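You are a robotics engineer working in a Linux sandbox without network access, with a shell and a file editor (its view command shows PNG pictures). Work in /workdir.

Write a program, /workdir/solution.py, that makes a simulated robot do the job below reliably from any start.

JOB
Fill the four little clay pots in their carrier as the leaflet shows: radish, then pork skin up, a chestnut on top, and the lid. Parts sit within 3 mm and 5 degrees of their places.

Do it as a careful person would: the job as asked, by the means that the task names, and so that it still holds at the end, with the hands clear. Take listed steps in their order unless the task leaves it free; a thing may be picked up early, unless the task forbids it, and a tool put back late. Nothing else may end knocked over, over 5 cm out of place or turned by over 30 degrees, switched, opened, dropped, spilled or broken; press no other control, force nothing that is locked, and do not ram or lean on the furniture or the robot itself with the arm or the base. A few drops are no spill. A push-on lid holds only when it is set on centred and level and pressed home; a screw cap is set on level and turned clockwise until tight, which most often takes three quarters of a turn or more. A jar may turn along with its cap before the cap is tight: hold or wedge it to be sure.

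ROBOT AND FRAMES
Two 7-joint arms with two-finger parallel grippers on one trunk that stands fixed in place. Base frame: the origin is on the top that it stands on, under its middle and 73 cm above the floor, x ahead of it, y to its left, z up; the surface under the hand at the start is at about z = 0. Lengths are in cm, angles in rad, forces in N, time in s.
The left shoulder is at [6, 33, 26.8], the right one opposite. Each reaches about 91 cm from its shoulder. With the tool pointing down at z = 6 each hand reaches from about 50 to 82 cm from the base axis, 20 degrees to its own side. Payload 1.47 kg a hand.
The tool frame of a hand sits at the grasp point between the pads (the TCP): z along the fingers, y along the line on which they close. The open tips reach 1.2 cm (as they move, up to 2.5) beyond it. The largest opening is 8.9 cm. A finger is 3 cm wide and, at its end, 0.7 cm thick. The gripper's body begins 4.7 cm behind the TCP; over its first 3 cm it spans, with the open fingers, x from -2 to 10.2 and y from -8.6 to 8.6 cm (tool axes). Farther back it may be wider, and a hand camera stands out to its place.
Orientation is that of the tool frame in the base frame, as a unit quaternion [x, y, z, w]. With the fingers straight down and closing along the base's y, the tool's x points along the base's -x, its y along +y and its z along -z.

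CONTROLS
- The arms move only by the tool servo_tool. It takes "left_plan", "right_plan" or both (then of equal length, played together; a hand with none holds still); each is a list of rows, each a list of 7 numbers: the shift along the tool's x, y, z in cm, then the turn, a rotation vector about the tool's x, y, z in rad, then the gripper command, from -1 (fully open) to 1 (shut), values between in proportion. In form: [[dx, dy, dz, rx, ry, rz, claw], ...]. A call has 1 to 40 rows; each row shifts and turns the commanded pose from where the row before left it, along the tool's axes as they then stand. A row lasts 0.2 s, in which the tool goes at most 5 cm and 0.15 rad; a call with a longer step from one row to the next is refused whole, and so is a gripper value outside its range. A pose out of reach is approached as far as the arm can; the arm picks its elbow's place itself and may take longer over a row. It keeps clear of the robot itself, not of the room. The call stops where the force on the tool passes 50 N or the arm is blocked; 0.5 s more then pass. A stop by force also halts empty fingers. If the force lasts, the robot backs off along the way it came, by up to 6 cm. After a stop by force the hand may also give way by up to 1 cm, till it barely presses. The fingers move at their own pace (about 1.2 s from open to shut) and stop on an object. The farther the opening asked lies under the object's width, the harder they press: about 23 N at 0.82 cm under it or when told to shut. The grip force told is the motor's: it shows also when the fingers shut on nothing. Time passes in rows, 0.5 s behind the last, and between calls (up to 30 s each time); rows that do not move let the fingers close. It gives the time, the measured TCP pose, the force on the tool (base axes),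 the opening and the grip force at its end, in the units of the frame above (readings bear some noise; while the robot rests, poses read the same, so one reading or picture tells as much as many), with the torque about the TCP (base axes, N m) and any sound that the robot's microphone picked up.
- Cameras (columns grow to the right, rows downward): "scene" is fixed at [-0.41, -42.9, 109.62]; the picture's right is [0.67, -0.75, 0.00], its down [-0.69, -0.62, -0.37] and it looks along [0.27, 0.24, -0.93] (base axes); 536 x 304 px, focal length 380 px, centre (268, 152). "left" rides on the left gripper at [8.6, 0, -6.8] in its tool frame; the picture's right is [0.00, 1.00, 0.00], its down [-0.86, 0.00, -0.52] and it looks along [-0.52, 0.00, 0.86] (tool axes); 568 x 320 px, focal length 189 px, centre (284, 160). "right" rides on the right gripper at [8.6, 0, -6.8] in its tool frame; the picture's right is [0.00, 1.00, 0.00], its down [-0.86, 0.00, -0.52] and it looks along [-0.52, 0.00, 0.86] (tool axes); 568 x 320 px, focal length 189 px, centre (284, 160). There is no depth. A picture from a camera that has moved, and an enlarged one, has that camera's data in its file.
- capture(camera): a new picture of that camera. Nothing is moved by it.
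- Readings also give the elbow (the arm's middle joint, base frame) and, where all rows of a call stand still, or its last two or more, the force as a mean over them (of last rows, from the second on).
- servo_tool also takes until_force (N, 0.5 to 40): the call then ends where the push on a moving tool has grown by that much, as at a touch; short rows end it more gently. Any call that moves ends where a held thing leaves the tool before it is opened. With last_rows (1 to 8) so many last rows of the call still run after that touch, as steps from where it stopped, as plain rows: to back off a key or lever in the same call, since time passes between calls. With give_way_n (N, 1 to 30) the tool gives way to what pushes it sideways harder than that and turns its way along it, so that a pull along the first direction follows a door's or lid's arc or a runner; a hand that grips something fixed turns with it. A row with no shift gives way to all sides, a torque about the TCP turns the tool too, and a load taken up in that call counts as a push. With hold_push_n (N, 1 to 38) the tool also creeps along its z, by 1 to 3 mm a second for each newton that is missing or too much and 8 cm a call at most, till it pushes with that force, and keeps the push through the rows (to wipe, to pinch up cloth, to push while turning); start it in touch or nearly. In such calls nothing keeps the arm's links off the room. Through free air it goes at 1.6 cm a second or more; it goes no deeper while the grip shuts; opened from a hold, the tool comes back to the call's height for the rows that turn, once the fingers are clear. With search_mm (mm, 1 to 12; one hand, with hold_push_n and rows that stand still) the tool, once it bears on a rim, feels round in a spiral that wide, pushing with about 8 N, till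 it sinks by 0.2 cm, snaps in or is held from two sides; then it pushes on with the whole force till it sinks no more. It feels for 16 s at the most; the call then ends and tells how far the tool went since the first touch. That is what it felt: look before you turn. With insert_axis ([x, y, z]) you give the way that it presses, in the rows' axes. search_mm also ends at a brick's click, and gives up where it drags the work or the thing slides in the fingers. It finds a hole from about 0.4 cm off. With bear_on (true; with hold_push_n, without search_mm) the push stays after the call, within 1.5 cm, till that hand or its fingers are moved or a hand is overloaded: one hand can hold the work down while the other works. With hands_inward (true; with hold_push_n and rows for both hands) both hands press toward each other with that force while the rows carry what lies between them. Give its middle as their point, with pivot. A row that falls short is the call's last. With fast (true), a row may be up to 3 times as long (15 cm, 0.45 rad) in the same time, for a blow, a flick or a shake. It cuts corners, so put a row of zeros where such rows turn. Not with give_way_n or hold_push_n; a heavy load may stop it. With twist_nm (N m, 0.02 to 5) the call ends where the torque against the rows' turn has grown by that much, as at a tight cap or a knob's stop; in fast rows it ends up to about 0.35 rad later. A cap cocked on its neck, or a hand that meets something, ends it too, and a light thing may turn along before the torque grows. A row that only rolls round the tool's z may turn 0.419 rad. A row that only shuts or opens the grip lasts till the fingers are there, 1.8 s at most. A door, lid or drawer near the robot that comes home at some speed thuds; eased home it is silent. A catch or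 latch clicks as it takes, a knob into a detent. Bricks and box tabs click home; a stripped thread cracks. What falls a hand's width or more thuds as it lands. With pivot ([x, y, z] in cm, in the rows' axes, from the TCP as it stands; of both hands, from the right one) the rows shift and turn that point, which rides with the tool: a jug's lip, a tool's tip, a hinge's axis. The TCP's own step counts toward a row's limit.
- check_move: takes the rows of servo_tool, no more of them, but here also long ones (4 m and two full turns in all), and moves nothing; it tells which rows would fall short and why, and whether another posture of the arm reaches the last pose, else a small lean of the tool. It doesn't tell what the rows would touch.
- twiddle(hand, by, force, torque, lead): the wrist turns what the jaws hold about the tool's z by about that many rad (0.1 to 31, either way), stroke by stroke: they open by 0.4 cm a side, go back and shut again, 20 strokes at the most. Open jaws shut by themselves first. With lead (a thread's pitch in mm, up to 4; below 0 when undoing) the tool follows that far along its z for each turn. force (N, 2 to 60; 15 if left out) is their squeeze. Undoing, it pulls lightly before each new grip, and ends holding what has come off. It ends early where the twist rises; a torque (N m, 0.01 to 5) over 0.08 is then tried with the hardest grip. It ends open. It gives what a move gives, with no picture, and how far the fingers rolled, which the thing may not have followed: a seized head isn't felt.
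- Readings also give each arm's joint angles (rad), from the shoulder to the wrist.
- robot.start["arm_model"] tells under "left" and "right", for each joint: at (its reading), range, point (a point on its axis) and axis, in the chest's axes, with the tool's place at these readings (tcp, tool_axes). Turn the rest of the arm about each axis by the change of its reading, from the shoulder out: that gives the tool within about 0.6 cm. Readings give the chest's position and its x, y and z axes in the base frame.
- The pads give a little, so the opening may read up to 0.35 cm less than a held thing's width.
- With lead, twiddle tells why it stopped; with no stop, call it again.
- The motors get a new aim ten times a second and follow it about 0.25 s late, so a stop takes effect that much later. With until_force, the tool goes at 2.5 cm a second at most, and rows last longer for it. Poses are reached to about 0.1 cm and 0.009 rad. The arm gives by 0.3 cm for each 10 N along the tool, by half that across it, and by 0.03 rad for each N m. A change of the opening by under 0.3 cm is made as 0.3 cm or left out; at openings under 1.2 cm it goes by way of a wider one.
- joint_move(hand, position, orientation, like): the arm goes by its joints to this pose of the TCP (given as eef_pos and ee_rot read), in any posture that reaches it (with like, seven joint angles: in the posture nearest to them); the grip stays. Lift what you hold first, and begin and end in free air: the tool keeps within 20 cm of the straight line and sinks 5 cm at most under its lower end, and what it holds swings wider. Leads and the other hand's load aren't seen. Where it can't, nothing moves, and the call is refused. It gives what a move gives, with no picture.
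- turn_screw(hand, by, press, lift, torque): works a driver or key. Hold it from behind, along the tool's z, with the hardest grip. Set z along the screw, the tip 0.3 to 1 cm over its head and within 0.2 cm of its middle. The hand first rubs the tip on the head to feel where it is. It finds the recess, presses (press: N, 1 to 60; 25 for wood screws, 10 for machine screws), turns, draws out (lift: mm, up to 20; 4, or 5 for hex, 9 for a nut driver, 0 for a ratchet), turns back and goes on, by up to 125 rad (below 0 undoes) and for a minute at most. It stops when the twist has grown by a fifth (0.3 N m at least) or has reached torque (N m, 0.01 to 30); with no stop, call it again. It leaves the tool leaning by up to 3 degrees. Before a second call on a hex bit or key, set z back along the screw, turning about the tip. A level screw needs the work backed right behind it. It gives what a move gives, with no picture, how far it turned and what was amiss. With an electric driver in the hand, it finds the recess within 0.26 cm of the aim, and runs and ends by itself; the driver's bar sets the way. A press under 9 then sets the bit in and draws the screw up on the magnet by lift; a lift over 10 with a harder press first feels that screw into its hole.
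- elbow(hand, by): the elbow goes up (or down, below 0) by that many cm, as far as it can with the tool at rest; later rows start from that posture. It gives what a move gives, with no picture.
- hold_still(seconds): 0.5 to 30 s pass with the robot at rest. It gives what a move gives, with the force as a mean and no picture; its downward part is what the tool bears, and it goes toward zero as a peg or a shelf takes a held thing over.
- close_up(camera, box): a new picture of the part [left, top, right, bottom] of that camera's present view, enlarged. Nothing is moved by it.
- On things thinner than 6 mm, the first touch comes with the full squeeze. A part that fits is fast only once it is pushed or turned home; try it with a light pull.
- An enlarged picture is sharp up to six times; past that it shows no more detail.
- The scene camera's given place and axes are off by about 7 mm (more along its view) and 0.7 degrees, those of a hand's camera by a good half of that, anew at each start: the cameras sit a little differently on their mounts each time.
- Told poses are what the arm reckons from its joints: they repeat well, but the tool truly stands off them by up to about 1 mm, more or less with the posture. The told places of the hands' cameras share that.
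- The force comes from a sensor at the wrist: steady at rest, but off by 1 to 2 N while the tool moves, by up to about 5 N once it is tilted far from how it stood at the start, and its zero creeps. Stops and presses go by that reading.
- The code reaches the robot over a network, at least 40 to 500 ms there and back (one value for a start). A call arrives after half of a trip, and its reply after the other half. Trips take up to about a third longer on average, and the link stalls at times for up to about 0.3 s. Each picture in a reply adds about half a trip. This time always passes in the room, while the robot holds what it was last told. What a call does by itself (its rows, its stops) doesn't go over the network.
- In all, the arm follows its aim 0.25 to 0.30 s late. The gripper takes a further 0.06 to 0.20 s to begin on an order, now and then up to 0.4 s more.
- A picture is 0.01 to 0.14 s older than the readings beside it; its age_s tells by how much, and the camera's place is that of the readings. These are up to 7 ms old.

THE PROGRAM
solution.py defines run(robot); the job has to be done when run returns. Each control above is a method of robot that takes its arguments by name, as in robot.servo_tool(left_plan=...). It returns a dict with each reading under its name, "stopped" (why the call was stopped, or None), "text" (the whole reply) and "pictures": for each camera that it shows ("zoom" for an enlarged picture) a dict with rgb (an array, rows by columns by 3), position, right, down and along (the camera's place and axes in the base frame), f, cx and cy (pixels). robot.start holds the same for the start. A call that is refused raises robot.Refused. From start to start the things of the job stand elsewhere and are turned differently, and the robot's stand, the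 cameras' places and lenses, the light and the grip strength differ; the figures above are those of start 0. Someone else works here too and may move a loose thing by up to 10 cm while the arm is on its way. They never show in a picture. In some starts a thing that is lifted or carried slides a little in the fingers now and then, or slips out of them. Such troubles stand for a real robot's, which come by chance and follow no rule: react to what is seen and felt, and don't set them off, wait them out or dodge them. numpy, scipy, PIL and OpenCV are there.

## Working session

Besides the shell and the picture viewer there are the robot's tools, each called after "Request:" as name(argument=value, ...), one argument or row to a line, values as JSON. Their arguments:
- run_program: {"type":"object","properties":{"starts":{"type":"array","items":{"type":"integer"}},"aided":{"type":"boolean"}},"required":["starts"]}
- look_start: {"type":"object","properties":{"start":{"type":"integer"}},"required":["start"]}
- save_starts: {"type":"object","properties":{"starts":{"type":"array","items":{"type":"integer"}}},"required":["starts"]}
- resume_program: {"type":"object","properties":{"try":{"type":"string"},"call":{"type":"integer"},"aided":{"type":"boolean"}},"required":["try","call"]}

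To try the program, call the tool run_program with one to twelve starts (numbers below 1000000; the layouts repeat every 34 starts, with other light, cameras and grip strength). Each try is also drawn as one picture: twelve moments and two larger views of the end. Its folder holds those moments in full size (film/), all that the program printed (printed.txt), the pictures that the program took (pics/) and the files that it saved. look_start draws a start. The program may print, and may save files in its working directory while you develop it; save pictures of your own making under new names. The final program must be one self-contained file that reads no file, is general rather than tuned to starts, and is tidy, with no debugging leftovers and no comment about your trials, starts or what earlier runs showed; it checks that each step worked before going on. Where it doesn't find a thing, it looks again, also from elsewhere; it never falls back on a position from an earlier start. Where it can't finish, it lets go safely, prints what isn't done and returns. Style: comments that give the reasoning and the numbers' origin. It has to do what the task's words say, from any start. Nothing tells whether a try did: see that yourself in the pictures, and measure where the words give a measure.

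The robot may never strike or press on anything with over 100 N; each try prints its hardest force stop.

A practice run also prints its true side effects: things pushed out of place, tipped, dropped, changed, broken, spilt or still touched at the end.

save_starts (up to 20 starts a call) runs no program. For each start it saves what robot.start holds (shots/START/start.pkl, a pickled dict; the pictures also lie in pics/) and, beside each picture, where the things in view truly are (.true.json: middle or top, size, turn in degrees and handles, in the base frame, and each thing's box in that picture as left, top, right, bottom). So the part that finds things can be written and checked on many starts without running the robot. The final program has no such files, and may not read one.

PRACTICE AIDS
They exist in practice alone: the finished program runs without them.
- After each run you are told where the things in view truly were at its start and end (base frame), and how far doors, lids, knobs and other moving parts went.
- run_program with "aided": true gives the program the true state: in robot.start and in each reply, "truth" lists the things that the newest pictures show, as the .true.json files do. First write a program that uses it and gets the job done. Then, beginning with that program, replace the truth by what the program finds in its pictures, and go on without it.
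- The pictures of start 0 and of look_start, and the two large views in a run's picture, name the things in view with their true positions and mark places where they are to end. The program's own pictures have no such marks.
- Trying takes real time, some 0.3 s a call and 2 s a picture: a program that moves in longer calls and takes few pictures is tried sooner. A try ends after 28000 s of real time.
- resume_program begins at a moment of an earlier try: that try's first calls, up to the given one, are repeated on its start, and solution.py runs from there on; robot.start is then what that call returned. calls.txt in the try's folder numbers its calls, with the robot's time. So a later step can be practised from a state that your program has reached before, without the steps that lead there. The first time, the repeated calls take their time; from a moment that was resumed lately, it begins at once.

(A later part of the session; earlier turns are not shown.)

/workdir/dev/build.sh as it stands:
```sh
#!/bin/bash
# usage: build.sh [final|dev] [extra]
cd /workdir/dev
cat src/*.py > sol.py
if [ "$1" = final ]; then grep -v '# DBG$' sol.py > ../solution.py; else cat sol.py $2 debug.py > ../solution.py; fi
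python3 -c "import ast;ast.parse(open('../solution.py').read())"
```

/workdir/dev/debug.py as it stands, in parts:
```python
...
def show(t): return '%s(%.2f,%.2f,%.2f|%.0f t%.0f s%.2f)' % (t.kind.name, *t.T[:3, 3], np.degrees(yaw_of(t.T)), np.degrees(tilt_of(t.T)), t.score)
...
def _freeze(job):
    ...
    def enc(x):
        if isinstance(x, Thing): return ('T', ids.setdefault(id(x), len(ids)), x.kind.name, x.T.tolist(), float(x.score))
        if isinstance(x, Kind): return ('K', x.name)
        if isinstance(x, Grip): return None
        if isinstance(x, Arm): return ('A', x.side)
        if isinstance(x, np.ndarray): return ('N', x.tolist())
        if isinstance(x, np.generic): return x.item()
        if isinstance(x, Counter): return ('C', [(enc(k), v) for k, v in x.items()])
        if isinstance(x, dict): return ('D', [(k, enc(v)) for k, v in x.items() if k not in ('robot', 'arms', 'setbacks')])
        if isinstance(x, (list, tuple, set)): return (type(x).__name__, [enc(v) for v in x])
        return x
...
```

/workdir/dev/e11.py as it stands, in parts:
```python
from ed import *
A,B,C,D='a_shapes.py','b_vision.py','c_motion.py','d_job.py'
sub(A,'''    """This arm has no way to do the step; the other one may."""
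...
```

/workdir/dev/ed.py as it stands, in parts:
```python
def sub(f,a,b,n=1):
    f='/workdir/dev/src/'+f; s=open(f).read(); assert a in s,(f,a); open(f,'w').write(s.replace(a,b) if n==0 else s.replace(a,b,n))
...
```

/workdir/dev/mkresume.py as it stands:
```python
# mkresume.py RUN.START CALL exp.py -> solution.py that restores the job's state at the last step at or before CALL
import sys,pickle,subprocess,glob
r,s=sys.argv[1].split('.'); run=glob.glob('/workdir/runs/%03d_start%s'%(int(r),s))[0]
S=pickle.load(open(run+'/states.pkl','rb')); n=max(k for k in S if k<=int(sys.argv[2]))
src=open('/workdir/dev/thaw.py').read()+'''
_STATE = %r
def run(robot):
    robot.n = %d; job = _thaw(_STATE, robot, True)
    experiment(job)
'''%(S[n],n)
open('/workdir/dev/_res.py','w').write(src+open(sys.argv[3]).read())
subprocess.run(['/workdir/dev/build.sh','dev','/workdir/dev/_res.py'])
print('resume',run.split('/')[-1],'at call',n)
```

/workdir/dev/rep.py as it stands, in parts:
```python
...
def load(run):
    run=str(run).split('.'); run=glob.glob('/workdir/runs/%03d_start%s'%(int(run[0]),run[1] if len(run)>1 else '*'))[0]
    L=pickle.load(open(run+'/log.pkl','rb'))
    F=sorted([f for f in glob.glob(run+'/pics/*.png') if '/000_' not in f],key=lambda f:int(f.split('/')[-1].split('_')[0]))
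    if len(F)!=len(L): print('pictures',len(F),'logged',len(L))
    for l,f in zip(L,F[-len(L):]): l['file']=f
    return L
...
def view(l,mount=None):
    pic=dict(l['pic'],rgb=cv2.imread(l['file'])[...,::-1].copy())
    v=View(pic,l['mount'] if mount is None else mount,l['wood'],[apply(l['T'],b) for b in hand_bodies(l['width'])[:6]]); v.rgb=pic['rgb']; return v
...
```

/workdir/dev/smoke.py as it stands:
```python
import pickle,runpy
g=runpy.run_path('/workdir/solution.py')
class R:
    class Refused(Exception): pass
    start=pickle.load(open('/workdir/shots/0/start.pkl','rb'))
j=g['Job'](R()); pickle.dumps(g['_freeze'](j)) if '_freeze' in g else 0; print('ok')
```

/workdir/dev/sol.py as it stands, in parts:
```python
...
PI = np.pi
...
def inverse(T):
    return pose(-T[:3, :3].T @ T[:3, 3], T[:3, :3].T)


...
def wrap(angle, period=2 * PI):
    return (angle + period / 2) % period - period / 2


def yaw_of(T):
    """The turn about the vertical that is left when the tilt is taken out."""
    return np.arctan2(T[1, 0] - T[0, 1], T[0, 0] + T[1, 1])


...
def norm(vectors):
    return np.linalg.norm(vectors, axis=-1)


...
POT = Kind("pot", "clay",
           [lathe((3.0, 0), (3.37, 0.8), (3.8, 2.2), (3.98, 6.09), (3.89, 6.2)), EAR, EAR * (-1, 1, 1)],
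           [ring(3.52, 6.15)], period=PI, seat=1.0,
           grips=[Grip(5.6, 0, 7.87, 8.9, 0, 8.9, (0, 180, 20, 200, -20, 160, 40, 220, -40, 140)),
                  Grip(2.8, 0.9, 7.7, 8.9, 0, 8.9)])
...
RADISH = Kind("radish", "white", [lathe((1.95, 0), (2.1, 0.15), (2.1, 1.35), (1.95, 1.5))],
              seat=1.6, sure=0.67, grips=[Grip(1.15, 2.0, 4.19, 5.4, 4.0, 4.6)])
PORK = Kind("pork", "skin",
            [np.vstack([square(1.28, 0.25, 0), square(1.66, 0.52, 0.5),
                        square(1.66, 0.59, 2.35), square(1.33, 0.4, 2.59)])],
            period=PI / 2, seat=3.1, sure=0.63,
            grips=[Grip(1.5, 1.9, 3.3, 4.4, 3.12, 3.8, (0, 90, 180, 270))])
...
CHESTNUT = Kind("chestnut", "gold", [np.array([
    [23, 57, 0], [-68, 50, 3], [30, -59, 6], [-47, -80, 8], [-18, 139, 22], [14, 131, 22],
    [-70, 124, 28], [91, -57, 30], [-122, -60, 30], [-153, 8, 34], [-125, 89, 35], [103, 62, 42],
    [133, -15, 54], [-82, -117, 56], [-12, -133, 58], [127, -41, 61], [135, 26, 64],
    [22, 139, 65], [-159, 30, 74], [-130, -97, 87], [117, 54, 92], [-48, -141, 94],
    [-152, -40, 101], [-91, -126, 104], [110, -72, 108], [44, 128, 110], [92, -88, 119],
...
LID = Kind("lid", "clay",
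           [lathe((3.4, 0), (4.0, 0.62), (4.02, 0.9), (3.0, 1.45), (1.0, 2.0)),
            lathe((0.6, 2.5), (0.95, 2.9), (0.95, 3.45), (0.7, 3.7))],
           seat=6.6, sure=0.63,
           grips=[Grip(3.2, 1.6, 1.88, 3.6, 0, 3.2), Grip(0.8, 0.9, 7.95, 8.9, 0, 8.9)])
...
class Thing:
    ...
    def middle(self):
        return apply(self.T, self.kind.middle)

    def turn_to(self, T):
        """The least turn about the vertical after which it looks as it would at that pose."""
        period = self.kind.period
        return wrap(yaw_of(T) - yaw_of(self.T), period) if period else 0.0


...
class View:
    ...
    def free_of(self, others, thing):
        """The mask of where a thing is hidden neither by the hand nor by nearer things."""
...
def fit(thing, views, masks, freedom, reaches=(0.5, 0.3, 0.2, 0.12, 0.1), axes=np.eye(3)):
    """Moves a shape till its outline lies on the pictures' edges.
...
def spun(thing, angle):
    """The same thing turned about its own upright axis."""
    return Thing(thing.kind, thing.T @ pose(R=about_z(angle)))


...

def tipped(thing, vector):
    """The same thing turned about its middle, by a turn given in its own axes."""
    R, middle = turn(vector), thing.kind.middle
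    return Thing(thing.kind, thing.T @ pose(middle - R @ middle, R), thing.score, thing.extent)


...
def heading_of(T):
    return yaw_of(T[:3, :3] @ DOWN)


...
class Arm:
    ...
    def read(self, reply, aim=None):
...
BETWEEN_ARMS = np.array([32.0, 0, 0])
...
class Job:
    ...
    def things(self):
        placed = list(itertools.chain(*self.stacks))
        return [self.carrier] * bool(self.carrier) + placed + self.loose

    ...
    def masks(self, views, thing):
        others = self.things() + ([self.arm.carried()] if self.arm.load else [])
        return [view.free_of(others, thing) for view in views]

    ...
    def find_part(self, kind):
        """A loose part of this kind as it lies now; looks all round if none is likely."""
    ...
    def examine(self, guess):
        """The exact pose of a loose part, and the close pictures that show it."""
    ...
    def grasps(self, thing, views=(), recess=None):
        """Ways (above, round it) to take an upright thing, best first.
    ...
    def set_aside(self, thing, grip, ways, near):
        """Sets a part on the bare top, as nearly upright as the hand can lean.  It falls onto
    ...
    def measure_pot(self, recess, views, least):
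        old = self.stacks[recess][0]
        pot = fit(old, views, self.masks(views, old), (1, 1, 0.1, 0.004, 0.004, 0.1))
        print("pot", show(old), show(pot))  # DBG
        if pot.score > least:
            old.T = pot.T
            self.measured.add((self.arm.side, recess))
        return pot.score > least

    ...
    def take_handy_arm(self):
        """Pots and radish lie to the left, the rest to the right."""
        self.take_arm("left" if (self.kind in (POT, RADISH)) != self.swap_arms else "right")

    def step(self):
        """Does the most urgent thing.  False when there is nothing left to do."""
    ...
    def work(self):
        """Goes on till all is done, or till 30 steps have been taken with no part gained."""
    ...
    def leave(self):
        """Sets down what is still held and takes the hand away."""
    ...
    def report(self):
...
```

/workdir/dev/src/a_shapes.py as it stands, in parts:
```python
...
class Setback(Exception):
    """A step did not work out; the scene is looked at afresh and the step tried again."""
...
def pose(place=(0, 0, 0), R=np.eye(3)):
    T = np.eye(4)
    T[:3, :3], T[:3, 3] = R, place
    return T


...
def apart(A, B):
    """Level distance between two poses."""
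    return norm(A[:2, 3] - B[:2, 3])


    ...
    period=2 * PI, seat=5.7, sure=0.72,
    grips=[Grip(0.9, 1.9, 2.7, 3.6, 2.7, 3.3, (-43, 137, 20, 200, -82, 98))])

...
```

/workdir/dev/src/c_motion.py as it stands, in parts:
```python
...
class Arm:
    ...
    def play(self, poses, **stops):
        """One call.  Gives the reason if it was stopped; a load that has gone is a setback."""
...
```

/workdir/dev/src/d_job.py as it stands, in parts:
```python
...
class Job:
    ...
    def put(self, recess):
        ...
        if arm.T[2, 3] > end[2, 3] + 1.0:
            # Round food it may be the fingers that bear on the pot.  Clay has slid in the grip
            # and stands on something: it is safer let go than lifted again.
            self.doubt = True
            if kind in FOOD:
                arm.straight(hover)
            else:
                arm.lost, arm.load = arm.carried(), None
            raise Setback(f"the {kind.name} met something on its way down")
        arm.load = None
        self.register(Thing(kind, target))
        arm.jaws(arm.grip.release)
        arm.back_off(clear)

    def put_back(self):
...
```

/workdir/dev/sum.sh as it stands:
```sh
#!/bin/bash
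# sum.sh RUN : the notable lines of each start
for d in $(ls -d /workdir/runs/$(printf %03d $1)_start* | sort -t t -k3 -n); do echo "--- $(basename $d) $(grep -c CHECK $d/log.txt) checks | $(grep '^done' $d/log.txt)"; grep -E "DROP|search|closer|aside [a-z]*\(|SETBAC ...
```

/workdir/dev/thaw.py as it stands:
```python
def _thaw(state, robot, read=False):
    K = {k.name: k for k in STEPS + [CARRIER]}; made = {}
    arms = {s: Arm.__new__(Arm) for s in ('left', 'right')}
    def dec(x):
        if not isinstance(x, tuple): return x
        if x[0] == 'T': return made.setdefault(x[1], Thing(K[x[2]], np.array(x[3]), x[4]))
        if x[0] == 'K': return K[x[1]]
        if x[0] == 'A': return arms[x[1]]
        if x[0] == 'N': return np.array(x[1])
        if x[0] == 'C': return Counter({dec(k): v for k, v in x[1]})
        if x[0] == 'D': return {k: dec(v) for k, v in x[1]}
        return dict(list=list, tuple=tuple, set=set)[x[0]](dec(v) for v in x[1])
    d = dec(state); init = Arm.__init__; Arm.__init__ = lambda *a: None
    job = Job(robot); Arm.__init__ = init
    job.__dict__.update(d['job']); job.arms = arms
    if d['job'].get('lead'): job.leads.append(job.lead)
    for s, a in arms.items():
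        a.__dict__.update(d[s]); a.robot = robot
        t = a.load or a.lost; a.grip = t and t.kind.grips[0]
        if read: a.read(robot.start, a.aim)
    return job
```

```bash
cd /workdir/dev; cat > e12.py <<'EOF'
from ed import *
A,B,C,D='a_shapes.py','b_vision.py','c_motion.py','d_job.py'
sub(B,'''def tipped(thing, vector):''','''def refit_pot(old, views, masks):
    """A pot in its recess, which may have been turned.  One fit finds ears up to 0.1 rad away."""
    freedom = (1, 1, 0.1, 0.004, 0.004, 0.1)
    pot = fit(old, views, masks, freedom)
    rivals = [fit(spun(pot, angle), views, masks, freedom, (0.3, 0.2, 0.12, 0.1))
              for angle in np.arange(1, 26) * PI / 26]
    rival = max(rivals, key=lambda t: t.score * t.extent)
    return rival if rival.score > pot.score + 0.04 else pot


def tipped(thing, vector):''')
sub(D,'''        pot = fit(old, views, self.masks(views, old), (1, 1, 0.1, 0.004, 0.004, 0.1))
''','''        pot = refit_pot(old, views, self.masks(views, old))
''')
EOF
PYTHONPATH=. python3 e12.py; cat src/*.py > sol.py; cat > t14.py <<'EOF'
from rep import *
import time
rows=[]
for run in ['40.37','40.43','40.60','40.63']:
    L=load(run)
    for i in range(len(L)-1):
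        a,b=L[i],L[i+1]
        if a['point'] is None or a['load']: continue
        ts=things(a); pots=[t for t in ts if t.kind is POT and norm((t.middle-a['point'])[:2])<0.5 and t.T[2,3]>0.7]
        if not pots: continue
        pot=pots[0]
        if abs(a['point'][2]-pot.middle[2]-2)<0.01: V=[view(a)]
        elif 7<a['point'][2]<8.2 and b['point'] is not None and norm(a['point']-b['point'])<0.01: V=[view(a),view(b)]
        else: continue
        M=[v.free_of(ts,pot) for v in V]
        t0=time.time(); f0=fit(pot,V,M,(1,1,0.1,0.004,0.004,0.1))
        r=[np.degrees(refit_pot(spun(pot,d),V,M).turn_to(f0.T)) for d in (0,0.11,-0.2,0.9)]
        rows.append([len(V)]+r+[(time.time()-t0)/4])
        if max(np.abs(r))>1.5: print(run,a['n'],len(V),np.round(r,1),'%.2f'%f0.score)
rows=np.array(rows); print(len(rows),np.median(abs(rows),0),abs(rows).max(0))
EOF
python3 t14.py
```

```text
40.37 644 2 [  0.   -0.3  -0.1 -52.2] 0.74
40.37 673 2 [ 0.  -0.1 -1.3  1.8] 0.69
40.37 731 2 [ 0.   1.  -0.8 85.1] 0.76
40.43 253 1 [ 0.  -1.6  0.   0. ] 0.89
40.43 299 1 [ 0.  -1.8  0.   0. ] 0.87
40.43 503 1 [ 0.  -1.7 -0.   0. ] 0.88
40.60 639 2 [  0.   -1.2   0.1 -54.3] 0.75
40.63 674 2 [ 0.  -0.1  0.   2.9] 0.81
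94 [1.         0.         0.04024795 0.01505294 0.01528007 0.2599805 ] [ 2.          0.          1.75973891  1.33188641 85.13553434  0.37420708]
```

```bash
cd /workdir/dev; cat > e13.py <<'EOF'
from ed import *
A,B,C,D='a_shapes.py','b_vision.py','c_motion.py','d_job.py'
sub(D,'''            raise Setback(f"the {kind.name} met something on its way down")
''','''            raise Setback(f"the {kind.name} met something on its way down")
        off = (end - arm.T)[:3, 3] * (1, 1, 0)
        if not touched and 0.04 < norm(off) < 0.3:      # the arm stops up to 1.5 mm aside of its aim
            arm.play([pose(off) @ arm.aim])
            print("nudge %.3f %.3f" % (norm(off), apart(end, arm.T)))  # DBG
''')
EOF
PYTHONPATH=. python3 e13.py; ./build.sh dev; python3 smoke.py
```

```text
ok
```

Request:
run_program(
  starts=[39,34,35,36],
  aided=true,
)

```text
start 39: the program ran to its end; ended at 993 s after 712 calls; force stops 0; side effects: none; picture: runs/043_start39/film.png
truly, at the start (base frame, cm): bamboo carrier middle [23.8, -14.5, 1.0], turned -84.0 degrees; little clay pot middle [16.2, 6.3, 3.1], turned -14.0 degrees; radish round middle [43.0, 18.3, 1.3], turned -90.0 degrees; braised pork square middle [43.8, -16.1, 1.8], turned -87.0 degrees; glazed chestnut middle [20.4, -57.5, 1.4], turned -98.0 degrees; little clay lid middle [20.1, -33.9, 1.9], turned -76.0 degrees; radish round middle [43.0, 11.1, 1.3], turned -90.0 degrees; braised pork square middle [43.6, -22.7, 1.8], turned -97.0 degrees; glazed chestnut middle [26.3, -58.4, 1.4], turned -48.0 degrees; little clay lid middle [19.5, -47.4, 1.9], turned -94.0 degrees; little clay pot middle [31.1, 3.6, 3.1], turned 1.0 degrees; radish round middle [43.0, 3.9, 1.3], turned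 -90.0 degrees; braised pork square middle [43.4, -29.3, 1.8], turned -89.0 degrees; glazed chestnut middle [32.2, -59.1, 1.4], turned 2.0 degrees; little clay lid middle [33.8, -32.5, 1.9], turned -95.0 degrees; little clay pot middle [31.5, 17.1, 3.1], turned 41.0 degrees
truly, at the end (base frame, cm): bamboo carrier middle [23.8, -14.5, 1.0], turned -84.0 degrees; little clay pot middle [29.5, -19.1, 4.1], turned -83.0 degrees; radish round middle [28.2, -8.8, 2.4], turned -128.0 degrees; braised pork square middle [17.9, -9.9, 4.4], turned -84.0 degrees; little clay lid middle [28.3, -8.7, 8.5], turned -23.0 degrees; little clay pot middle [28.3, -8.8, 4.1], turned 96.0 degrees; radish round middle [29.5, -19.1, 2.4], turned -125.0 degrees; braised pork square middle [18.9, -20.2, 4.4], turned -84.0 degrees; little clay lid middle [29.4, -19.1, 8.5], turned -8.0 degrees; little clay pot middle [19.0, -20.2, 4.1], turned 96.0 degrees; radish round middle [18.0, -10.0, 2.4], turned -124.0 degrees; little clay lid middle [18.0, -9.8, 8.5], turned -34.0 degrees; little clay pot middle [18.0, -9.9, 4.1], turned 96.0 degrees; radish round middle [19.0, -20.2, 2.4], turned -120.0 degrees; little clay lid middle [18.9, -20.2, 8.5], turned -16.0 degrees; red cake box right front ear middle [5.2, -82.6, 0.2], turned to -0.0 degrees (shut 90.0, open 0.0)
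truly, parts that move: red cake box right front ear turns from 90 (shut) to 0 (open) degrees: -0 at the start, -0 to -0 on the way, -0 at the end
done [5, 5, 5, 5] time 993.1 | real 1248 s

start 34: the program ran to its end; ended at 1089 s after 740 calls; force stops 0; side effects: none; picture: runs/043_start34/film.png
truly, at the start (base frame, cm): bamboo carrier middle [30.2, -19.1, 1.0], turned -93.0 degrees; little clay pot middle [18.1, 0.3, 3.1], turned -44.0 degrees; radish round middle [48.0, 13.3, 1.3], turned -90.0 degrees; braised pork square middle [49.0, -22.6, 1.8], turned -86.0 degrees; glazed chestnut middle [26.3, -60.3, 1.4], turned -95.0 degrees; little clay lid middle [27.1, -36.9, 1.9], turned -88.0 degrees; little clay pot middle [13.6, 15.4, 3.1], turned 54.0 degrees; radish round middle [48.0, 6.1, 1.3], turned -90.0 degrees; braised pork square middle [49.0, -29.2, 1.8], turned -96.0 degrees; glazed chestnut middle [32.2, -60.9, 1.4], turned -45.0 degrees; little clay lid middle [16.8, -37.2, 1.9], turned -93.0 degrees; little clay pot middle [37.3, 0.1, 3.1], turned 10.0 degrees; radish round middle [48.0, -1.1, 1.3], turned -90.0 degrees; braised pork square middle [49.0, -35.8, 1.8], turned -88.0 degrees; glazed chestnut middle [38.1, -61.3, 1.4], turned 5.0 degrees; little clay lid middle [39.1, -36.1, 1.9], turned -89.0 degrees
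truly, at the end (base frame, cm): bamboo carrier middle [30.2, -19.1, 1.0], turned -93.0 degrees; little clay pot middle [35.2, -24.7, 4.1], turned -93.0 degrees; radish round middle [35.8, -14.2, 2.4], turned -124.0 degrees; braised pork square middle [25.4, -13.7, 4.4], turned -93.0 degrees; little clay lid middle [35.7, -14.3, 8.5], turned -46.0 degrees; little clay pot middle [35.7, -14.2, 4.1], turned 87.0 degrees; radish round middle [25.3, -13.6, 2.4], turned -127.0 degrees; braised pork square middle [24.7, -24.1, 4.4], turned -93.0 degrees; little clay lid middle [35.1, -24.7, 8.5], turned -57.0 degrees; little clay pot middle [24.8, -24.1, 4.1], turned 87.0 degrees; radish round middle [35.1, -24.7, 2.4], turned -116.0 degrees; little clay lid middle [25.3, -13.7, 8.5], turned -39.0 degrees; little clay pot middle [25.3, -13.6, 4.1], turned -93.0 degrees; little clay lid middle [24.8, -24.2, 8.5], turned -56.0 degrees
done [5, 5, 5, 5] time 1088.8 | real 1386 s

start 35: the program ran to its end; ended at 303 s after 220 calls; force stops 0; side effects: none; picture: runs/043_start35/film.png
truly, at the start (base frame, cm): bamboo carrier middle [28.2, -9.5, 1.0], turned -93.0 degrees; little clay pot middle [25.3, 8.7, 3.1], turned -9.0 degrees; radish round middle [48.0, 23.3, 1.3], turned -90.0 degrees; braised pork square middle [47.2, -11.0, 1.8], turned -85.0 degrees; glazed chestnut middle [23.9, -53.5, 1.4], turned -91.0 degrees; little clay lid middle [20.6, -27.7, 1.9], turned -87.0 degrees; little clay pot middle [24.6, 23.6, 3.1], turned -164.0 degrees; radish round middle [48.0, 16.1, 1.3], turned -90.0 degrees; braised pork square middle [47.3, -17.6, 1.8], turned -95.0 degrees; glazed chestnut middle [29.8, -53.7, 1.4], turned -41.0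 degrees; little clay lid middle [25.2, -40.0, 1.9], turned -11.0 degrees; little clay pot middle [37.2, 9.3, 3.1], turned -1.0 degrees; radish round middle [48.0, 8.9, 1.3], turned -90.0 degrees; braised pork square middle [47.4, -24.2, 1.8], turned -87.0 degrees; glazed chestnut middle [35.8, -53.7, 1.4], turned 9.0 degrees; little clay lid middle [36.9, -27.0, 1.9], turned -87.0 degrees
truly, at the end (base frame, cm): bamboo carrier middle [28.3, -9.5, 1.0], turned -93.0 degrees; little clay pot middle [33.3, -15.0, 4.1], turned 87.0 degrees; radish round middle [48.0, 23.3, 1.3], turned -90.0 degrees; braised pork square middle [47.2, -11.0, 1.8], turned -85.0 degrees; glazed chestnut middle [23.9, -53.5, 1.4], turned -91.0 degrees; little clay lid middle [20.6, -27.7, 1.9], turned -87.0 degrees; little clay pot middle [31.4, 23.2, 3.1], turned -163.0 degrees; radish round middle [48.0, 16.1, 1.3], turned -90.0 degrees; braised pork square middle [47.3, -17.6, 1.8], turned -95.0 degrees; glazed chestnut middle [29.8, -53.7, 1.4], turned -41.0 degrees; little clay lid middle [25.2, -40.0, 1.9], turned -11.0 degrees; little clay pot middle [22.8, -14.5, 4.1], turned -93.0 degrees; radish round middle [48.0, 8.9, 1.3], turned -90.0 degrees; braised pork square middle [47.4, -24.2, 1.8], turned -87.0 degrees; glazed chestnut middle [35.8, -53.7, 1.4], turned 9.0 degrees; little clay lid middle [36.9, -27.0, 1.9], turned -87.0 degrees
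_pickle.PicklingError: Can't pickle <class '<run_path>.Mistaken'>: import of module '<run_path>' failed | real 342 s

start 36: the program ran to its end; ended at 963 s after 677 calls; force stops 0; side effects: none; picture: runs/043_start36/film.png
truly, at the start (base frame, cm): bamboo carrier middle [30.8, -21.0, 1.0], turned -95.0 degrees; little clay pot middle [18.8, -1.4, 3.1], turned 20.0 degrees; radish round middle [48.0, 13.3, 1.3], turned -90.0 degrees; braised pork square middle [49.3, -19.6, 1.8], turned -86.0 degrees; glazed chestnut middle [25.9, -59.6, 1.4], turned -90.0 degrees; little clay lid middle [21.5, -41.2, 1.9], turned -95.0 degrees; little clay pot middle [12.5, 16.5, 3.1], turned 138.0 degrees; radish round middle [48.0, 6.1, 1.3], turned -90.0 degrees; braised pork square middle [49.3, -26.2, 1.8], turned -96.0 degrees; glazed chestnut middle [31.9, -59.7, 1.4], turned -40.0 degrees; little clay lid middle [34.8, -69.2, 1.9], turned -16.0 degrees; little clay pot middle [33.6, -2.3, 3.1], turned -6.0 degrees; radish round middle [48.0, -1.1, 1.3], turned -90.0 degrees; braised pork square middle [49.3, -32.8, 1.8], turned -88.0 degrees; glazed chestnut middle [37.9, -59.6, 1.4], turned 10.0 degrees; little clay lid middle [36.6, -38.4, 1.9], turned -89.0 degrees
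truly, at the end (base frame, cm): bamboo carrier middle [30.8, -21.0, 1.0], turned -95.0 degrees; little clay pot middle [35.6, -26.7, 4.1], turned 85.0 degrees; radish round middle [36.5, -16.3, 2.4], turned -123.0 degrees; braised pork square middle [25.2, -25.7, 4.4], turned -94.0 degrees; little clay lid middle [36.5, -16.2, 8.5], turned -44.0 degrees; little clay pot middle [26.2, -15.4, 4.1], turned 85.0 degrees; radish round middle [26.1, -15.4, 2.4], turned -123.0 degrees; braised pork square middle [26.1, -15.3, 4.4], turned -95.0 degrees; little clay lid middle [35.5, -26.6, 8.5], turned 47.0 degrees; little clay pot middle [25.2, -25.8, 4.1], turned -95.0 degrees; radish round middle [35.6, -26.7, 2.4], turned -116.0 degrees; little clay pot middle [36.5, -16.2, 4.1], turned 85.0 degrees; radish round middle [25.2, -25.8, 2.4], turned -117.0 degrees; little clay lid middle [25.2, -25.8, 8.5], turned 47.0 degrees
done [5, 5, 5, 5] time 963.0 | real 1236 s
```

```bash
cd /workdir/dev; python3 - <<'EOF'
s=open('debug.py').read()
s=s.replace("        if isinstance(x, Grip): return None\n","        if isinstance(x, Grip): return None\n        if isinstance(x, type): return ('Y', x.__name__)\n")
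open('debug.py','w').write(s)
s=open('thaw.py').read()
s=s.replace("        if x[0] == 'K'","        if x[0] == 'Y': return globals()[x[1]]\n        if x[0] == 'K'")
s=s.replace("    if d['job'].get('lead')","    job.duds = [x if isinstance(x, tuple) else (x, Setback) for x in job.duds]\n    if d['job'].get('lead')")
open('thaw.py','w').write(s)
EOF
./sum.sh 43 14; python3 st.py 43; grep -h "nudge" ../runs/043*/log.txt | awk '{a+=$2;b+=$3;n++; if($3>0.06)c++} END {print n,a/n,b/n,c}'; grep -h ALIGN ../runs/043*/log.txt; grep -h potoff ../runs/043*/log.txt | awk '{k=$2; n[k]++; s[k]+=$3; if($3>m[k])m[k]=$3; y=$4<0?-$4:$4; if(y>ym[k])ym[k]=y} END {for(k in n) print k,n[k],s[k]/n[k],m[k],ym[k]}'; grep -h "^placed" ../runs/043*/log.txt | sed 's/(.*)//' | awk '{k=$2; n[k]++; s[k]+=$4; if($4>m[k])m[k]=$4; if($6>ym[k])ym[k]=$6} END {for(k in n) print k,n[k],s[k]/n[k],m[k],ym[k]}'
```

```text
--- 043_start34 0 checks | done [5, 5, 5, 5] time 1088.8
placed chestnut(35.59,-14.49,5.70|-89 t0 s0.96) shift 0.14 yaw 3.9 CORRECT
placed chestnut(25.28,-13.68,5.70|-90 t0 s0.94) shift 0.15 yaw 3.2 CORRECT
placed chestnut(24.71,-24.35,5.70|-91 t0 s0.93) shift 0.19 yaw 1.9 CORRECT
placed chestnut(35.09,-24.75,5.70|-88 t0 s0.93) shift 0.05 yaw 5.0 CORRECT
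--- 043_start35 0 checks | done [1, 1, 0, 1] time 303.2
SETBACK 214 Trying again: the pot does not lie as it seemed to
Not done: 1 of the 4 places still lack their pot.
Not done: 4 of the 4 places still lack their radish.
Not done: 4 of the 4 places still lack their pork.
Not done: 4 of the 4 places still lack their chestnut.
Not done: 4 of the 4 places still lack their lid.
_pickle.PicklingError: Can't pickle <class '<run_path>.Mistaken'>: import of module '<run_path>' failed
--- 043_start36 0 checks | done [5, 5, 5, 5] time 963.0
placed pork(35.17,-26.53,3.10|-94 t0 s0.74) shift 0.48 yaw 1.3 CORRECT
placed pork(35.84,-26.57,3.10|-96 t0 s0.86) shift 0.31 yaw 1.3 CORRECT
placed chestnut(35.51,-26.58,5.70|-91 t0 s0.90) shift 0.11 yaw 3.5 CORRECT
--- 043_start39 0 checks | done [5, 5, 5, 5] time 993.1
placed radish(18.83,-20.30,1.60|-83 t0 s1.00) shift 0.26 yaw 0.0 CORRECT
placed radish(18.99,-20.41,1.60|-81 t0 s1.00) shift 0.17 yaw 0.0 CORRECT
placed chestnut(28.29,-8.59,5.70|-83 t0 s0.91) shift 0.17 yaw 0.7 CORRECT
34 pot 4 0.16 0 t0 | radi 3 0.14 0 t0 | pork 3 0.14 0 t0 | ches 3 0.17 3 t6 | lid 3 0.14 0 t0
35 pot 2 0.09 0 t0 | radi 0 | pork 0 | ches 0 | lid 0
36 pot 4 0.18 0 t0 | radi 3 0.10 0 t0 | pork 3 0.08 1 t0 | ches 3 0.18 3 t6 | lid 3 0.10 0 t0
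39 pot 3 0.17 1 t0 | radi 3 0.23 0 t0 | pork 3 0.27 1 t0 | ches 3 0.22 2 t6 | lid 3 0.15 0 t0
26 0.0742692 0.0528846 7
ALIGN pot(35.31,-24.63,1.07|-93 t0 s0.87) [0.09 0.01 0.  ] -0.1
ALIGN pot(25.43,-13.71,1.07|-93 t0 s0.89) [ 0.03 -0.02 -0.02] -0.1
ALIGN pot(25.26,-13.78,1.07|-93 t0 s0.89) [ 0.03  0.   -0.02] -0.1
ALIGN pot(22.92,-14.42,1.00|-93 t0 s0.87) [ 0.01  0.01 -0.02] 0.2
ALIGN pot(23.46,-4.00,1.04|-93 t0 s0.89) [ 0.01  0.05 -0.02] -0.1
ALIGN pot(23.57,-4.06,1.06|-93 t0 s0.89) [ 0.12 -0.01  0.  ] -0.2
ALIGN pot(25.30,-25.80,1.02|-95 t0 s0.81) [ 0.06 -0.04  0.  ] -0.0
ALIGN pot(28.36,-8.85,1.08|-84 t0 s0.88) [ 0.02 -0.01  0.02] 0.1
ALIGN pot(19.07,-20.19,1.11|-84 t0 s0.88) [ 0.04 -0.01  0.02] 0.3
ALIGN pot(28.29,-8.81,1.07|-84 t0 s0.87) [-0.   -0.06 -0.02] 0.1
1 21 0.11619 0.20 0.4
2 31 0.0954839 0.18 0.6
3 15 0.0786667 0.14 0.6
4 18 0.0638889 0.11 0.6
5 12 0.0675 0.13 1.3
pork 14 0.144286 0.48 2.0
radish 16 0.104375 0.26 
lid 12 0.085 0.13 
pot 15 0.0953333 0.19 0.3
chestnut 18 0.120556 0.19 5.0
```

```bash
cd /workdir/dev; grep -h "nudge" ../runs/043*/log.txt | cut -d' ' -f2,3 | tr '\n' ';'; echo; cat > t15.py <<'EOF'
from rep import *
import re,collections
R=collections.defaultdict(list)
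for f in sorted(glob.glob('/workdir/runs/0[34][0-9]_start*')):
    n=int(f.split('/')[-1][:3])
    if n not in (36,37,39,40,43): continue
    try: L=pickle.load(open(f+'/log.pkl','rb'))
    except Exception: continue
    txt=open(f+'/log.txt').read()
    loads=[l for l in L if l['load'] and l['load'][0]=='chestnut']
    P=re.findall(r'placed chestnut\(([-\d.]+),([-\d.]+),[-\d.]+\|([-\d]+) .*yaw ([\d.]+)',txt)
    if len(P)!=len(loads): continue
    for l,p in zip(loads,P):
        car=yaw_of(l['things'][0][1]); g=round(np.degrees(heading_of(inverse(l['load'][1]))))
        s=np.sign(wrap(float(p[2])-np.degrees(car),360))
        g=min((-43,137,20,200,-82,98),key=lambda a:abs(wrap(a-g,360)))
        R[g].append(s*float(p[3]))
for g in R: print(g,len(R[g]),'%.1f %.1f'%(np.mean(R[g]),np.std(R[g])),np.round(R[g],0))
EOF
python3 t15.py; python3 -c "
import json,glob
d=json.load(open(glob.glob('/workdir/shots/0/pics/*scene.true.json')[0]))
d=d if isinstance(d,list) else d.get('things',d)
print([(x['name'],x.get('tilt'),x.get('yaw')) for x in d if 'chest' in x['name']])"
```

```text
0.055 0.066;0.065 0.036;0.041 0.020;0.062 0.078;0.055 0.056;0.059 0.072;0.060 0.085;0.063 0.053;0.049 0.063;0.050 0.053;0.131 0.039;0.083 0.059;0.084 0.100;0.078 0.033;0.146 0.042;0.071 0.057;0.058 0.050;0.123 0.050;0.047 0.019;0.090 0.051;0.085 0.088;0.108 0.021;0.051 0.051;0.053 0.039;0.120 0.050;0.044 0.044;
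-43 14 2.2 1.0 [4. 2. 2. 1. 2. 3. 2. 2. 2. 1. 3. 2. 4. 2.]
200 15 1.8 1.0 [1. 3. 2. 2. 1. 2. 1. 0. 2. 2. 4. 1. 3. 1. 2.]
20 14 1.2 2.3 [-3.  2.  4.  3.  1. -2.  2.  1.  4. -0.  5.  1. -0. -1.]
-82 8 -0.1 1.0 [ 0. -1. -0. -0. -1.  2.  1. -2.]
98 6 -1.6 1.2 [-2. -1. -4. -2.  1. -2.]
[('glazed chestnut', 6, -95.0), ('glazed chestnut', 6, -45.0), ('glazed chestnut', 6, 5.0)]
```

```bash
cd /workdir/dev; cat > e14.py <<'EOF'
from ed import *
A,B,C,D='a_shapes.py','b_vision.py','c_motion.py','d_job.py'
sub(D,"0.04 < norm(off) < 0.3:","0.08 < norm(off) < 0.3:")
sub(A,"(-43, 137, 20, 200, -82, 98)","(-45, 135, 18.5, 198.5, -81, 99)")
EOF
PYTHONPATH=. python3 e14.py; grep -nE "carrier anew|^==|SETBACK" ../runs/040_start39/log.txt | sed -n 1,40p | cut -c1-140
```

```text
14:== pot 76 101.5
27:== pot 111 155.8
37:SETBACK 132 Trying again: the carrier is not where it was
40:carrier anew carrier(25.87,-25.86,0.03|-94 t0 s0.85) moved 11.51
41:== pot 145 220.9
50:== pot 170 251.4
59:== pot 198 293.3
66:carrier anew carrier(25.86,-25.86,-0.01|-94 t0 s0.82) moved 0.02
74:== radish 239 350.2
109:SETBACK 284 Trying again: found no way to bring the radish to its place
110:== radish 288 392.8
127:== radish 323 454.1
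145:== radish 359 513.9
156:== radish 383 544.9
168:== pork 411 580.2
183:== pork 442 638.1
195:== pork 469 678.9
207:== pork 496 715.0
219:== chestnut 524 752.6
231:== chestnut 550 794.8
243:== chestnut 576 834.7
247:SETBACK 585 Trying again: found no way to take the chestnut
248:== chestnut 585 844.7
255:SETBACK 595 Trying again: found no way to look at the chestnut
256:== chestnut 595 865.9
265:SETBACK 619 Trying again: the fingers met something on their way to the chestnut
266:== chestnut 619 907.8
279:== chestnut 647 952.0
285:SETBACK 680 Trying again: found no way to take the chestnut
286:== chestnut 680 995.1
294:carrier anew carrier(25.92,-25.83,-0.04|-94 t0 s0.69) moved 0.05
298:SETBACK 729 Trying again: the chestnut does not lie as it seemed to
299:== chestnut 729 1068.3
304:SETBACK 757 Trying again: the chestnut does not lie as it seemed to
305:== chestnut 757 1099.1
307:SETBACK 778 Trying again: found no way to look at the chestnut
308:== chestnut 778 1120.9
320:SETBACK 824 Trying again: the chestnut does not lie as it seemed to
321:== chestnut 824 1194.5
325:SETBACK 858 Trying again: the chestnut does not lie as it seemed to
```

```bash
cd /workdir/dev; cat > exp_go.py <<'EOF'
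def experiment(job):
    job.duds = []; job.corrections.clear()
    job.work(); job.leave(); job.report()
EOF
python3 mkresume.py 40.39 239 exp_go.py; python3 smoke.py
```

```text
resume 040_start39 at call 239
ok
```

Request:
resume_program(
  try="040_start39",
  call=239,
  aided=true,
)

```text
start 39: the program ran to its end; ended at 1180 s after 569 calls; force stops 0; side effects: none; picture: runs/044_start39/film.png
truly, at the start (base frame, cm): bamboo carrier middle [23.8, -14.5, 1.0], turned -84.0 degrees; little clay pot middle [16.2, 6.3, 3.1], turned -14.0 degrees; radish round middle [43.0, 18.3, 1.3], turned -90.0 degrees; braised pork square middle [43.8, -16.1, 1.8], turned -87.0 degrees; glazed chestnut middle [20.4, -57.5, 1.4], turned -98.0 degrees; little clay lid middle [20.1, -33.9, 1.9], turned -76.0 degrees; radish round middle [43.0, 11.1, 1.3], turned -90.0 degrees; braised pork square middle [43.6, -22.7, 1.8], turned -97.0 degrees; glazed chestnut middle [26.3, -58.4, 1.4], turned -48.0 degrees; little clay lid middle [19.5, -47.4, 1.9], turned -94.0 degrees; little clay pot middle [31.1, 3.6, 3.1], turned 1.0 degrees; radish round middle [43.0, 3.9, 1.3], turned -90.0 degrees; braised pork square middle [43.4, -29.3, 1.8], turned -89.0 degrees; glazed chestnut middle [32.2, -59.1, 1.4], turned 2.0 degrees; little clay lid middle [33.8, -32.5, 1.9], turned -95.0 degrees; little clay pot middle [31.5, 17.1, 3.1], turned 41.0 degrees
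truly, at the end (base frame, cm): bamboo carrier middle [25.9, -25.8, 1.0], turned -94.0 degrees; little clay pot middle [30.7, -31.4, 4.1], turned 86.0 degrees; radish round middle [21.0, -20.3, 2.4], turned -140.0 degrees; braised pork square middle [30.6, -31.3, 4.4], turned -93.0 degrees; little clay lid middle [31.3, -20.9, 8.5], turned -20.0 degrees; little clay pot middle [31.4, -20.9, 4.1], turned 86.0 degrees; radish round middle [30.7, -31.4, 2.4], turned -127.0 degrees; braised pork square middle [20.2, -30.6, 4.4], turned -4.0 degrees; little clay lid middle [30.7, -31.4, 8.5], turned -41.0 degrees; little clay pot middle [21.0, -20.3, 4.1], turned -93.0 degrees; radish round middle [20.2, -30.6, 2.4], turned -123.0 degrees; braised pork square middle [20.9, -20.2, 4.4], turned -93.0 degrees; little clay lid middle [21.0, -20.3, 8.5], turned -39.0 degrees; little clay pot middle [20.3, -30.7, 4.1], turned 86.0 degrees; radish round middle [31.4, -21.0, 2.4], turned -113.0 degrees; braised pork square middle [31.4, -20.9, 4.4], turned -95.0 degrees
done [5, 5, 5, 5] time 1179.8 | real 1065 s
```

```bash
cd /workdir/dev; ./sum.sh 44 30; grep -E "ALIGN|CHECK|STOP" ../runs/044_start39/log.txt | cut -c1-200 | head -40; python3 st.py 44
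```

```text
--- 044_start39 39 checks | done [5, 5, 5, 5] time 1179.8
SETBACK 324 Trying again: found no way to bring the radish to its place
placed chestnut(20.09,-30.55,5.70|-93 t0 s0.92) shift 0.18 yaw 1.2 CORRECT
   CHECK 252 left hand would fall short: row 9, 10 (row 9: the arm would meet the other arm; short by 2.1 cm and 0.227 rad; no clear posture reaches the last pose from here; it does with the tool turn
   CHECK 253 left hand would fall short: row 9, 10 (row 9: the arm would meet the other arm; short by 1.2 cm and 0.087 rad; no clear posture reaches the last pose from here; it does with the tool turn
   CHECK 254 left hand would fall short: row 9, 10 (row 9: the arm would meet the other arm; short by 2.2 cm and 0.262 rad; no clear posture reaches the last pose from here; it does with the tool turn
   CHECK 255 left hand would fall short: row 9, 10 (row 9: the arm would meet the other arm; short by 0.8 cm and 0.07 rad; no clear posture reaches the last pose from here; it does with the tool turne
   CHECK 256 left hand would fall short: row 9, 10 (row 9: the arm would meet the other arm; short by 0.4 cm and 0.035 rad; no clear posture reaches the last pose from here; it does with the tool turn
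   CHECK 257 left hand would fall short: row 8, 9, 10 (row 8: the arm would meet the other arm; short by 0.6 cm and 0.035 rad; no clear posture reaches the last pose from here)
   CHECK 264 left hand would fall short: row 8, 9, 10, 11 (row 8: the arm would meet the other arm; short by 1.8 cm and 0.314 rad; no clear posture reaches the last pose from here; it does with the to
   CHECK 265 left hand would fall short: row 9 (row 9: the arm would meet the other arm; short by 1.2 cm and 0.122 rad; no clear posture reaches the last pose from here; it does with the tool turned b
   CHECK 266 left hand would fall short: row 7, 8, 9, 10, 11 (row 7: the arm would meet the other arm; short by 0.7 cm and 0.209 rad; no clear posture reaches the last pose from here; it does with the
ALIGN pot(20.33,-30.72,1.12|-94 t1 s0.80) [ 0.01 -0.04  0.02] 0.1
   CHECK 275 left hand would fall short: row 8, 9 (row 8: the arm would meet the other arm; short by 0.0 cm and 0.07 rad; no clear posture reaches the last pose from here; it does with the tool turned
   CHECK 276 left hand would fall short: row 8, 9 (row 8: the arm would meet the other arm; short by 0.0 cm and 0.07 rad; no clear posture reaches the last pose from here; it does with the tool turned
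   CHECK 297 left hand would fall short: row 9, 10, 11, 12 (row 9: the arm would meet the other arm; short by 2.2 cm and 0.017 rad; no clear posture reaches the last pose from here; it does with the t
   CHECK 298 left hand would fall short: row 9, 10, 11, 12 (row 9: the arm would meet the other arm; short by 2.4 cm and 0.017 rad; no clear posture reaches the last pose from here; it does with the t
   CHECK 299 left hand would fall short: row 9, 10, 11, 12 (row 9: the arm would meet the other arm; short by 2.1 cm and 0.017 rad; no clear posture reaches the last pose from here; it does with the t
   CHECK 300 left hand would fall short: row 9, 10, 11, 12 (row 9: the arm would meet the other arm; short by 2.1 cm and 0.052 rad; no clear posture reaches the last pose from here; it does with the t
   CHECK 301 left hand would fall short: row 9, 10, 11, 12 (row 9: the arm would meet the other arm; short by 2.1 cm and 0.035 rad; no clear posture reaches the last pose from here; it does with the t
   CHECK 302 left hand would fall short: row 9, 10, 11, 12 (row 9: the arm would meet the other arm; short by 1.9 cm and 0.052 rad; no clear posture reaches the last pose from here; it does with the t
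   CHECK 303 left hand would fall short: row 9, 10, 11, 12 (row 9: the arm would meet the other arm; short by 2.1 cm and 0.035 rad; no clear posture reaches the last pose from here; it does with the t
   CHECK 304 left hand would fall short: row 9, 10, 11, 12 (row 9: the arm would meet the other arm; short by 2.2 cm and 0.017 rad; no clear posture reaches the last pose from here; it does with the t
   CHECK 305 left hand would fall short: row 9, 10, 11, 12 (row 9: the arm would meet the other arm; short by 2.1 cm and 0.087 rad; no clear posture reaches the last pose from here; it does with the t
   CHECK 306 left hand would fall short: row 9, 10, 11, 12 (row 9: the arm would meet the other arm; short by 2.2 cm and 0.0 rad; no clear posture reaches the last pose from here; it does with the too
   CHECK 307 left hand would fall short: row 9, 10, 11, 12 (row 9: the arm would meet the other arm; short by 2.2 cm and 0.175 rad; no clear posture reaches the last pose from here; it does with the t
   CHECK 308 left hand would fall short: row 9, 10, 11, 12 (row 9: the arm would meet the other arm; short by 2.1 cm and 0.0 rad; no clear posture reaches the last pose from here; it does with the too
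   CHECK 309 left hand would fall short: row 9, 10, 11, 12 (row 9: the arm would meet the other arm; short by 1.9 cm and 0.07 rad; no clear posture reaches the last pose from here; it does with the to
   CHECK 310 left hand would fall short: row 9, 10, 11, 12 (row 9: the arm would meet the other arm; short by 2.1 cm and 0.017 rad; no clear posture reaches the last pose from here; it does with the t
   CHECK 311 left hand would fall short: row 9, 10, 11, 12 (row 9: the arm would meet the other arm; short by 2.0 cm and 0.07 rad; no clear posture reaches the last pose from here; it does with the to
   CHECK 312 left hand would fall short: row 9, 10, 11, 12 (row 9: the arm would meet the other arm; short by 2.0 cm and 0.087 rad; no clear posture reaches the last pose from here; it does with the t
   CHECK 313 left hand would fall short: row 17, 18, 19, 20, 21 (row 17: the arm would meet the other arm; short by 0.5 cm and 0.0 rad; no clear posture reaches the last pose from here; it does with t
   CHECK 314 left hand would fall short: row 17, 18, 19, 20, 21 (row 17: the arm would meet the other arm; short by 0.5 cm and 0.0 rad; no clear posture reaches the last pose from here; it does with t
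   CHECK 315 left hand would fall short: row 17, 18, 19, 20, 21 (row 17: the arm would meet the other arm; short by 0.4 cm and 0.0 rad; no clear posture reaches the last pose from here; it does with t
   CHECK 316 left hand would fall short: row 17, 18, 19, 20, 21 (row 17: the arm would meet the other arm; short by 0.4 cm and 0.0 rad; no clear posture reaches the last pose from here; it does with t
   CHECK 317 left hand would fall short: row 17, 18, 19, 20, 21 (row 17: the arm would meet the other arm; short by 0.4 cm and 0.0 rad; no clear posture reaches the last pose from here; it does with t
   CHECK 318 left hand would fall short: row 17, 18, 19, 20, 21 (row 17: the arm would meet the other arm; short by 0.4 cm and 0.0 rad; no clear posture reaches the last pose from here; it does with t
   CHECK 319 left hand would fall short: row 26, 27, 28, 29, 30 (row 26: the arm would meet the other arm; short by 0.5 cm and 0.0 rad; no clear posture reaches the last pose from here; it does with t
   CHECK 320 left hand would fall short: row 26, 27, 28, 29, 30 (row 26: the arm would meet the other arm; short by 0.5 cm and 0.0 rad; no clear posture reaches the last pose from here; it does with t
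   CHECK 321 left hand would fall short: row 26, 27, 28, 29, 30 (row 26: the arm would meet the other arm; short by 0.4 cm and 0.0 rad; no clear posture reaches the last pose from here; it does with t
   CHECK 322 left hand would fall short: row 26, 27, 28, 29, 30 (row 26: the arm would meet the other arm; short by 0.4 cm and 0.0 rad; no clear posture reaches the last pose from here; it does with t
   CHECK 323 left hand would fall short: row 26, 27, 28, 29, 30 (row 26: the arm would meet the other arm; short by 0.4 cm and 0.0 rad; no clear posture reaches the last pose from here; it does with t
   CHECK 324 left hand would fall short: row 26, 27, 28, 29, 30 (row 26: the arm would meet the other arm; short by 0.4 cm and 0.0 rad; no clear posture reaches the last pose from here; it does with t
pictures 121 logged 120
39 pot 3 0.09 1 t0 | radi 3 0.15 0 t0 | pork 3 0.18 1 t0 | ches 3 0.23 2 t6 | lid 3 0.17 0 t0
```

```bash
cd /workdir/dev; cat topple.py; cat drops.py; cat _x.py | tail -5
```

```text
# dev only: topple parts on purpose, then let the recovery run
def _truth(job, kind, near):
    name = dict(pot='little clay pot', radish='radish round', pork='braised pork square', chestnut='glazed chestnut', lid='little clay lid')[kind.name]
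    T = [x for x in (job.robot.last.get('truth') or []) if x['name'] == name]
    x = min(T, key=lambda x: norm(np.array(x['centre'])[:2] - near[:2]), default=None)
    return x and (x['centre'], x['yaw'], x['tilt'])
def _work(self):
    Job.waiting = lambda self, kind: [0, 1, 2, 3]
    Job.register = lambda self, thing: self.loose.append(thing)
    def _slip(self):
        arm = self.arm; lost, arm.lost = arm.lost, None; self.lose(lost); arm.jaws(arm.grip.release); arm.back_off(raised(arm.aim, 7))
    Job.after_slip = _slip
    while self.leaflet is None or any(a.saw_carrier is None for a in self.arms.values()):
        try: self.step()
        except Setback as e: print('SETBACK', e)
    rng = np.random.default_rng(int(self.carrier.T[0, 3] * 100))
    for kind, pitch, lean in _TESTS:
        self.kind = kind; self.swap_arms = False; self.leads = []; self.duds = []; self.mishaps = []
        try:
            self.take_handy_arm(); arm = self.arm
            thing, views = self.examine(self.find_part(kind)); grip = kind.grips[0]; terrain = self.terrain([thing])
            spots = self.bare_spots(thing, thing.T[:3, 3])
            ways = [thing.T @ grip.hold(y, pitch, 0, -0.3 * (kind in FOOD and pitch > 0)) for y in grip.yaws]
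            ways = [[raised(T, 6), T] for T in ways if self.room(T, grip.opening, terrain)]
            ways.sort(key=lambda w: abs(arm.twist(w[0]) - PI))
            self.pick(thing, grip, ways); ways = []; terrain = self.terrain()
            for spot in spots[::3]:
                for h in HEADINGS[::2]:
                    R = pointing(h, -lean); T = pose(spot - R @ arm.load.middle, R)
                    T = raised(T, terrain.overlap(T, arm.cloud(), 0.8, RIM) + 0.3)
                    if arm.reaches(T) and not arm.cramp(T) and T[2, 3] < 12: ways.append([T])
            ways.sort(key=lambda w: w[0][2, 3] + 0.3 * abs(arm.twist(w[0]) - arm.present_twist()))
            if not arm.travel(ways, terrain): print('no drop way')
            print('DROP', kind.name, pitch, lean, self.robot.n, np.round(arm.carried().middle, 1))
            arm.jaws(grip.opening)
        except Setback as e: print('SETBACK', self.robot.n, e)
        for i in range(9):
            if not (self.arm.lost or self.arm.load or self.leads): break
            try: self.step()
            except (Setback, self.robot.Refused) as e:
                print('SETBACK', self.robot.n, e); self.swap_arms ^= isinstance(e, OutOfReach)
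        print('closer END', self.robot.n, len(self.leads))
        self.loose = [t for t in self.loose if not (t.kind is kind and tilt_of(t.T) > 0.12)]
Job.work = _work
_lt = locate_toppled
def locate_toppled(guesses, views, others):
    t = _lt(guesses, views, others)
    if len(guesses) < 6: print('closer truth', _truth(_JOB[0], t.kind, t.middle), np.round(t.middle, 1))
    return t


# dev only: my own test drops, to get toppled parts
_put = Job.put
_DONE = Counter()
def _put2(self, recess):
    arm = self.arm; kind = arm.load.kind
    rng = np.random.default_rng(int(abs(self.carrier.T[0, 3]) * 1000) + self.robot.n)
    _DONE[kind] += 1
    mode = _PLAN.get((kind.name, _DONE[kind]))
    if mode:
        target = self.target(kind, recess); terrain = self.terrain(); ways = []
        out = (target - self.carrier.T)[:3, 3] * (1, 1, 0); out = about_z(rng.uniform(-0.8, 0.8)) @ out / norm(out)
        if mode == 'rim':
            d = rng.uniform(*dict(pot=(2, 6), lid=(2, 5)).get(kind.name, (3.7, 4.6)))
            for h in np.r_[heading_of(arm.aim), HEADINGS]:
                R = about_z(h - heading_of(arm.aim)) @ arm.aim[:3, :3]
                T = pose(target[:3, 3] + d * out - R @ arm.load.T[:3, 3], R)
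                T = raised(T, terrain.overlap(T, arm.cloud(), 0.8, RIM) + GAP)
                if arm.reaches(T): ways.append([T])
        else:
            spot = self.bare_spots(arm.carried())[0] if False else self.origin[:3, 3] * (1, 1, 0)
            for h in HEADINGS[::2]:
                T = pose(spot, pointing(h, -mode)); T = pose(spot - T[:3, :3] @ arm.load.middle, T[:3, :3])
                T = raised(T, terrain.overlap(T, arm.cloud(), 0.8, RIM) + 1.0)
                if arm.reaches(T) and not arm.cramp(T): ways.append([T])
            ways.sort(key=lambda w: abs(arm.twist(w[0]) - arm.present_twist()))
        if arm.travel(ways, terrain):
            print('DROP', kind.name, mode, self.robot.n, np.round(arm.carried().middle, 1))
            arm.jaws(arm.grip.opening)
    return _put(self, recess)
Job.put = _put2
def locate_toppled(guesses, views, others):
    t = _lt(guesses, views, others)
    if len(guesses) < 6: print('closer truth', _truth(_JOB[0], t.kind, t.middle), np.round(t.middle, 1))
    return t
_TESTS=[(POT,0,1.25),(RADISH,0,1.35),(PORK,0,1.15),(PORK,0.5,1.4),(CHESTNUT,0.3,1.35),(CHESTNUT,0,1.2),(LID,0.55,1.35)]
```

```bash
cd /workdir/dev; cat topple.py > _x.py; cat >> _x.py <<'EOF'
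_TESTS=[(CHESTNUT,0.3,1.35),(CHESTNUT,0,1.2),(LID,0.55,1.35),(LID,0.3,1.3)]
_w0 = Job.work
def _w1(self):
    _w0(self)
    for kind in (PORK, CHESTNUT, LID, RADISH):
        try:
            self.kind = kind; self.swap_arms = False; self.leads = []; self.duds = []; self.mishaps = []
            self.take_handy_arm()
            thing, views = self.examine(self.find_part(kind))
            print('closer RELAY', show(thing))
            self.set_aside(thing, kind.grips[0], self.grasps(thing, views), BETWEEN_ARMS)
            self.step()
        except Setback as e: print('SETBACK', self.robot.n, e)
Job.work = _w1
EOF
./build.sh dev _x.py; python3 smoke.py
```

```text
ok
```

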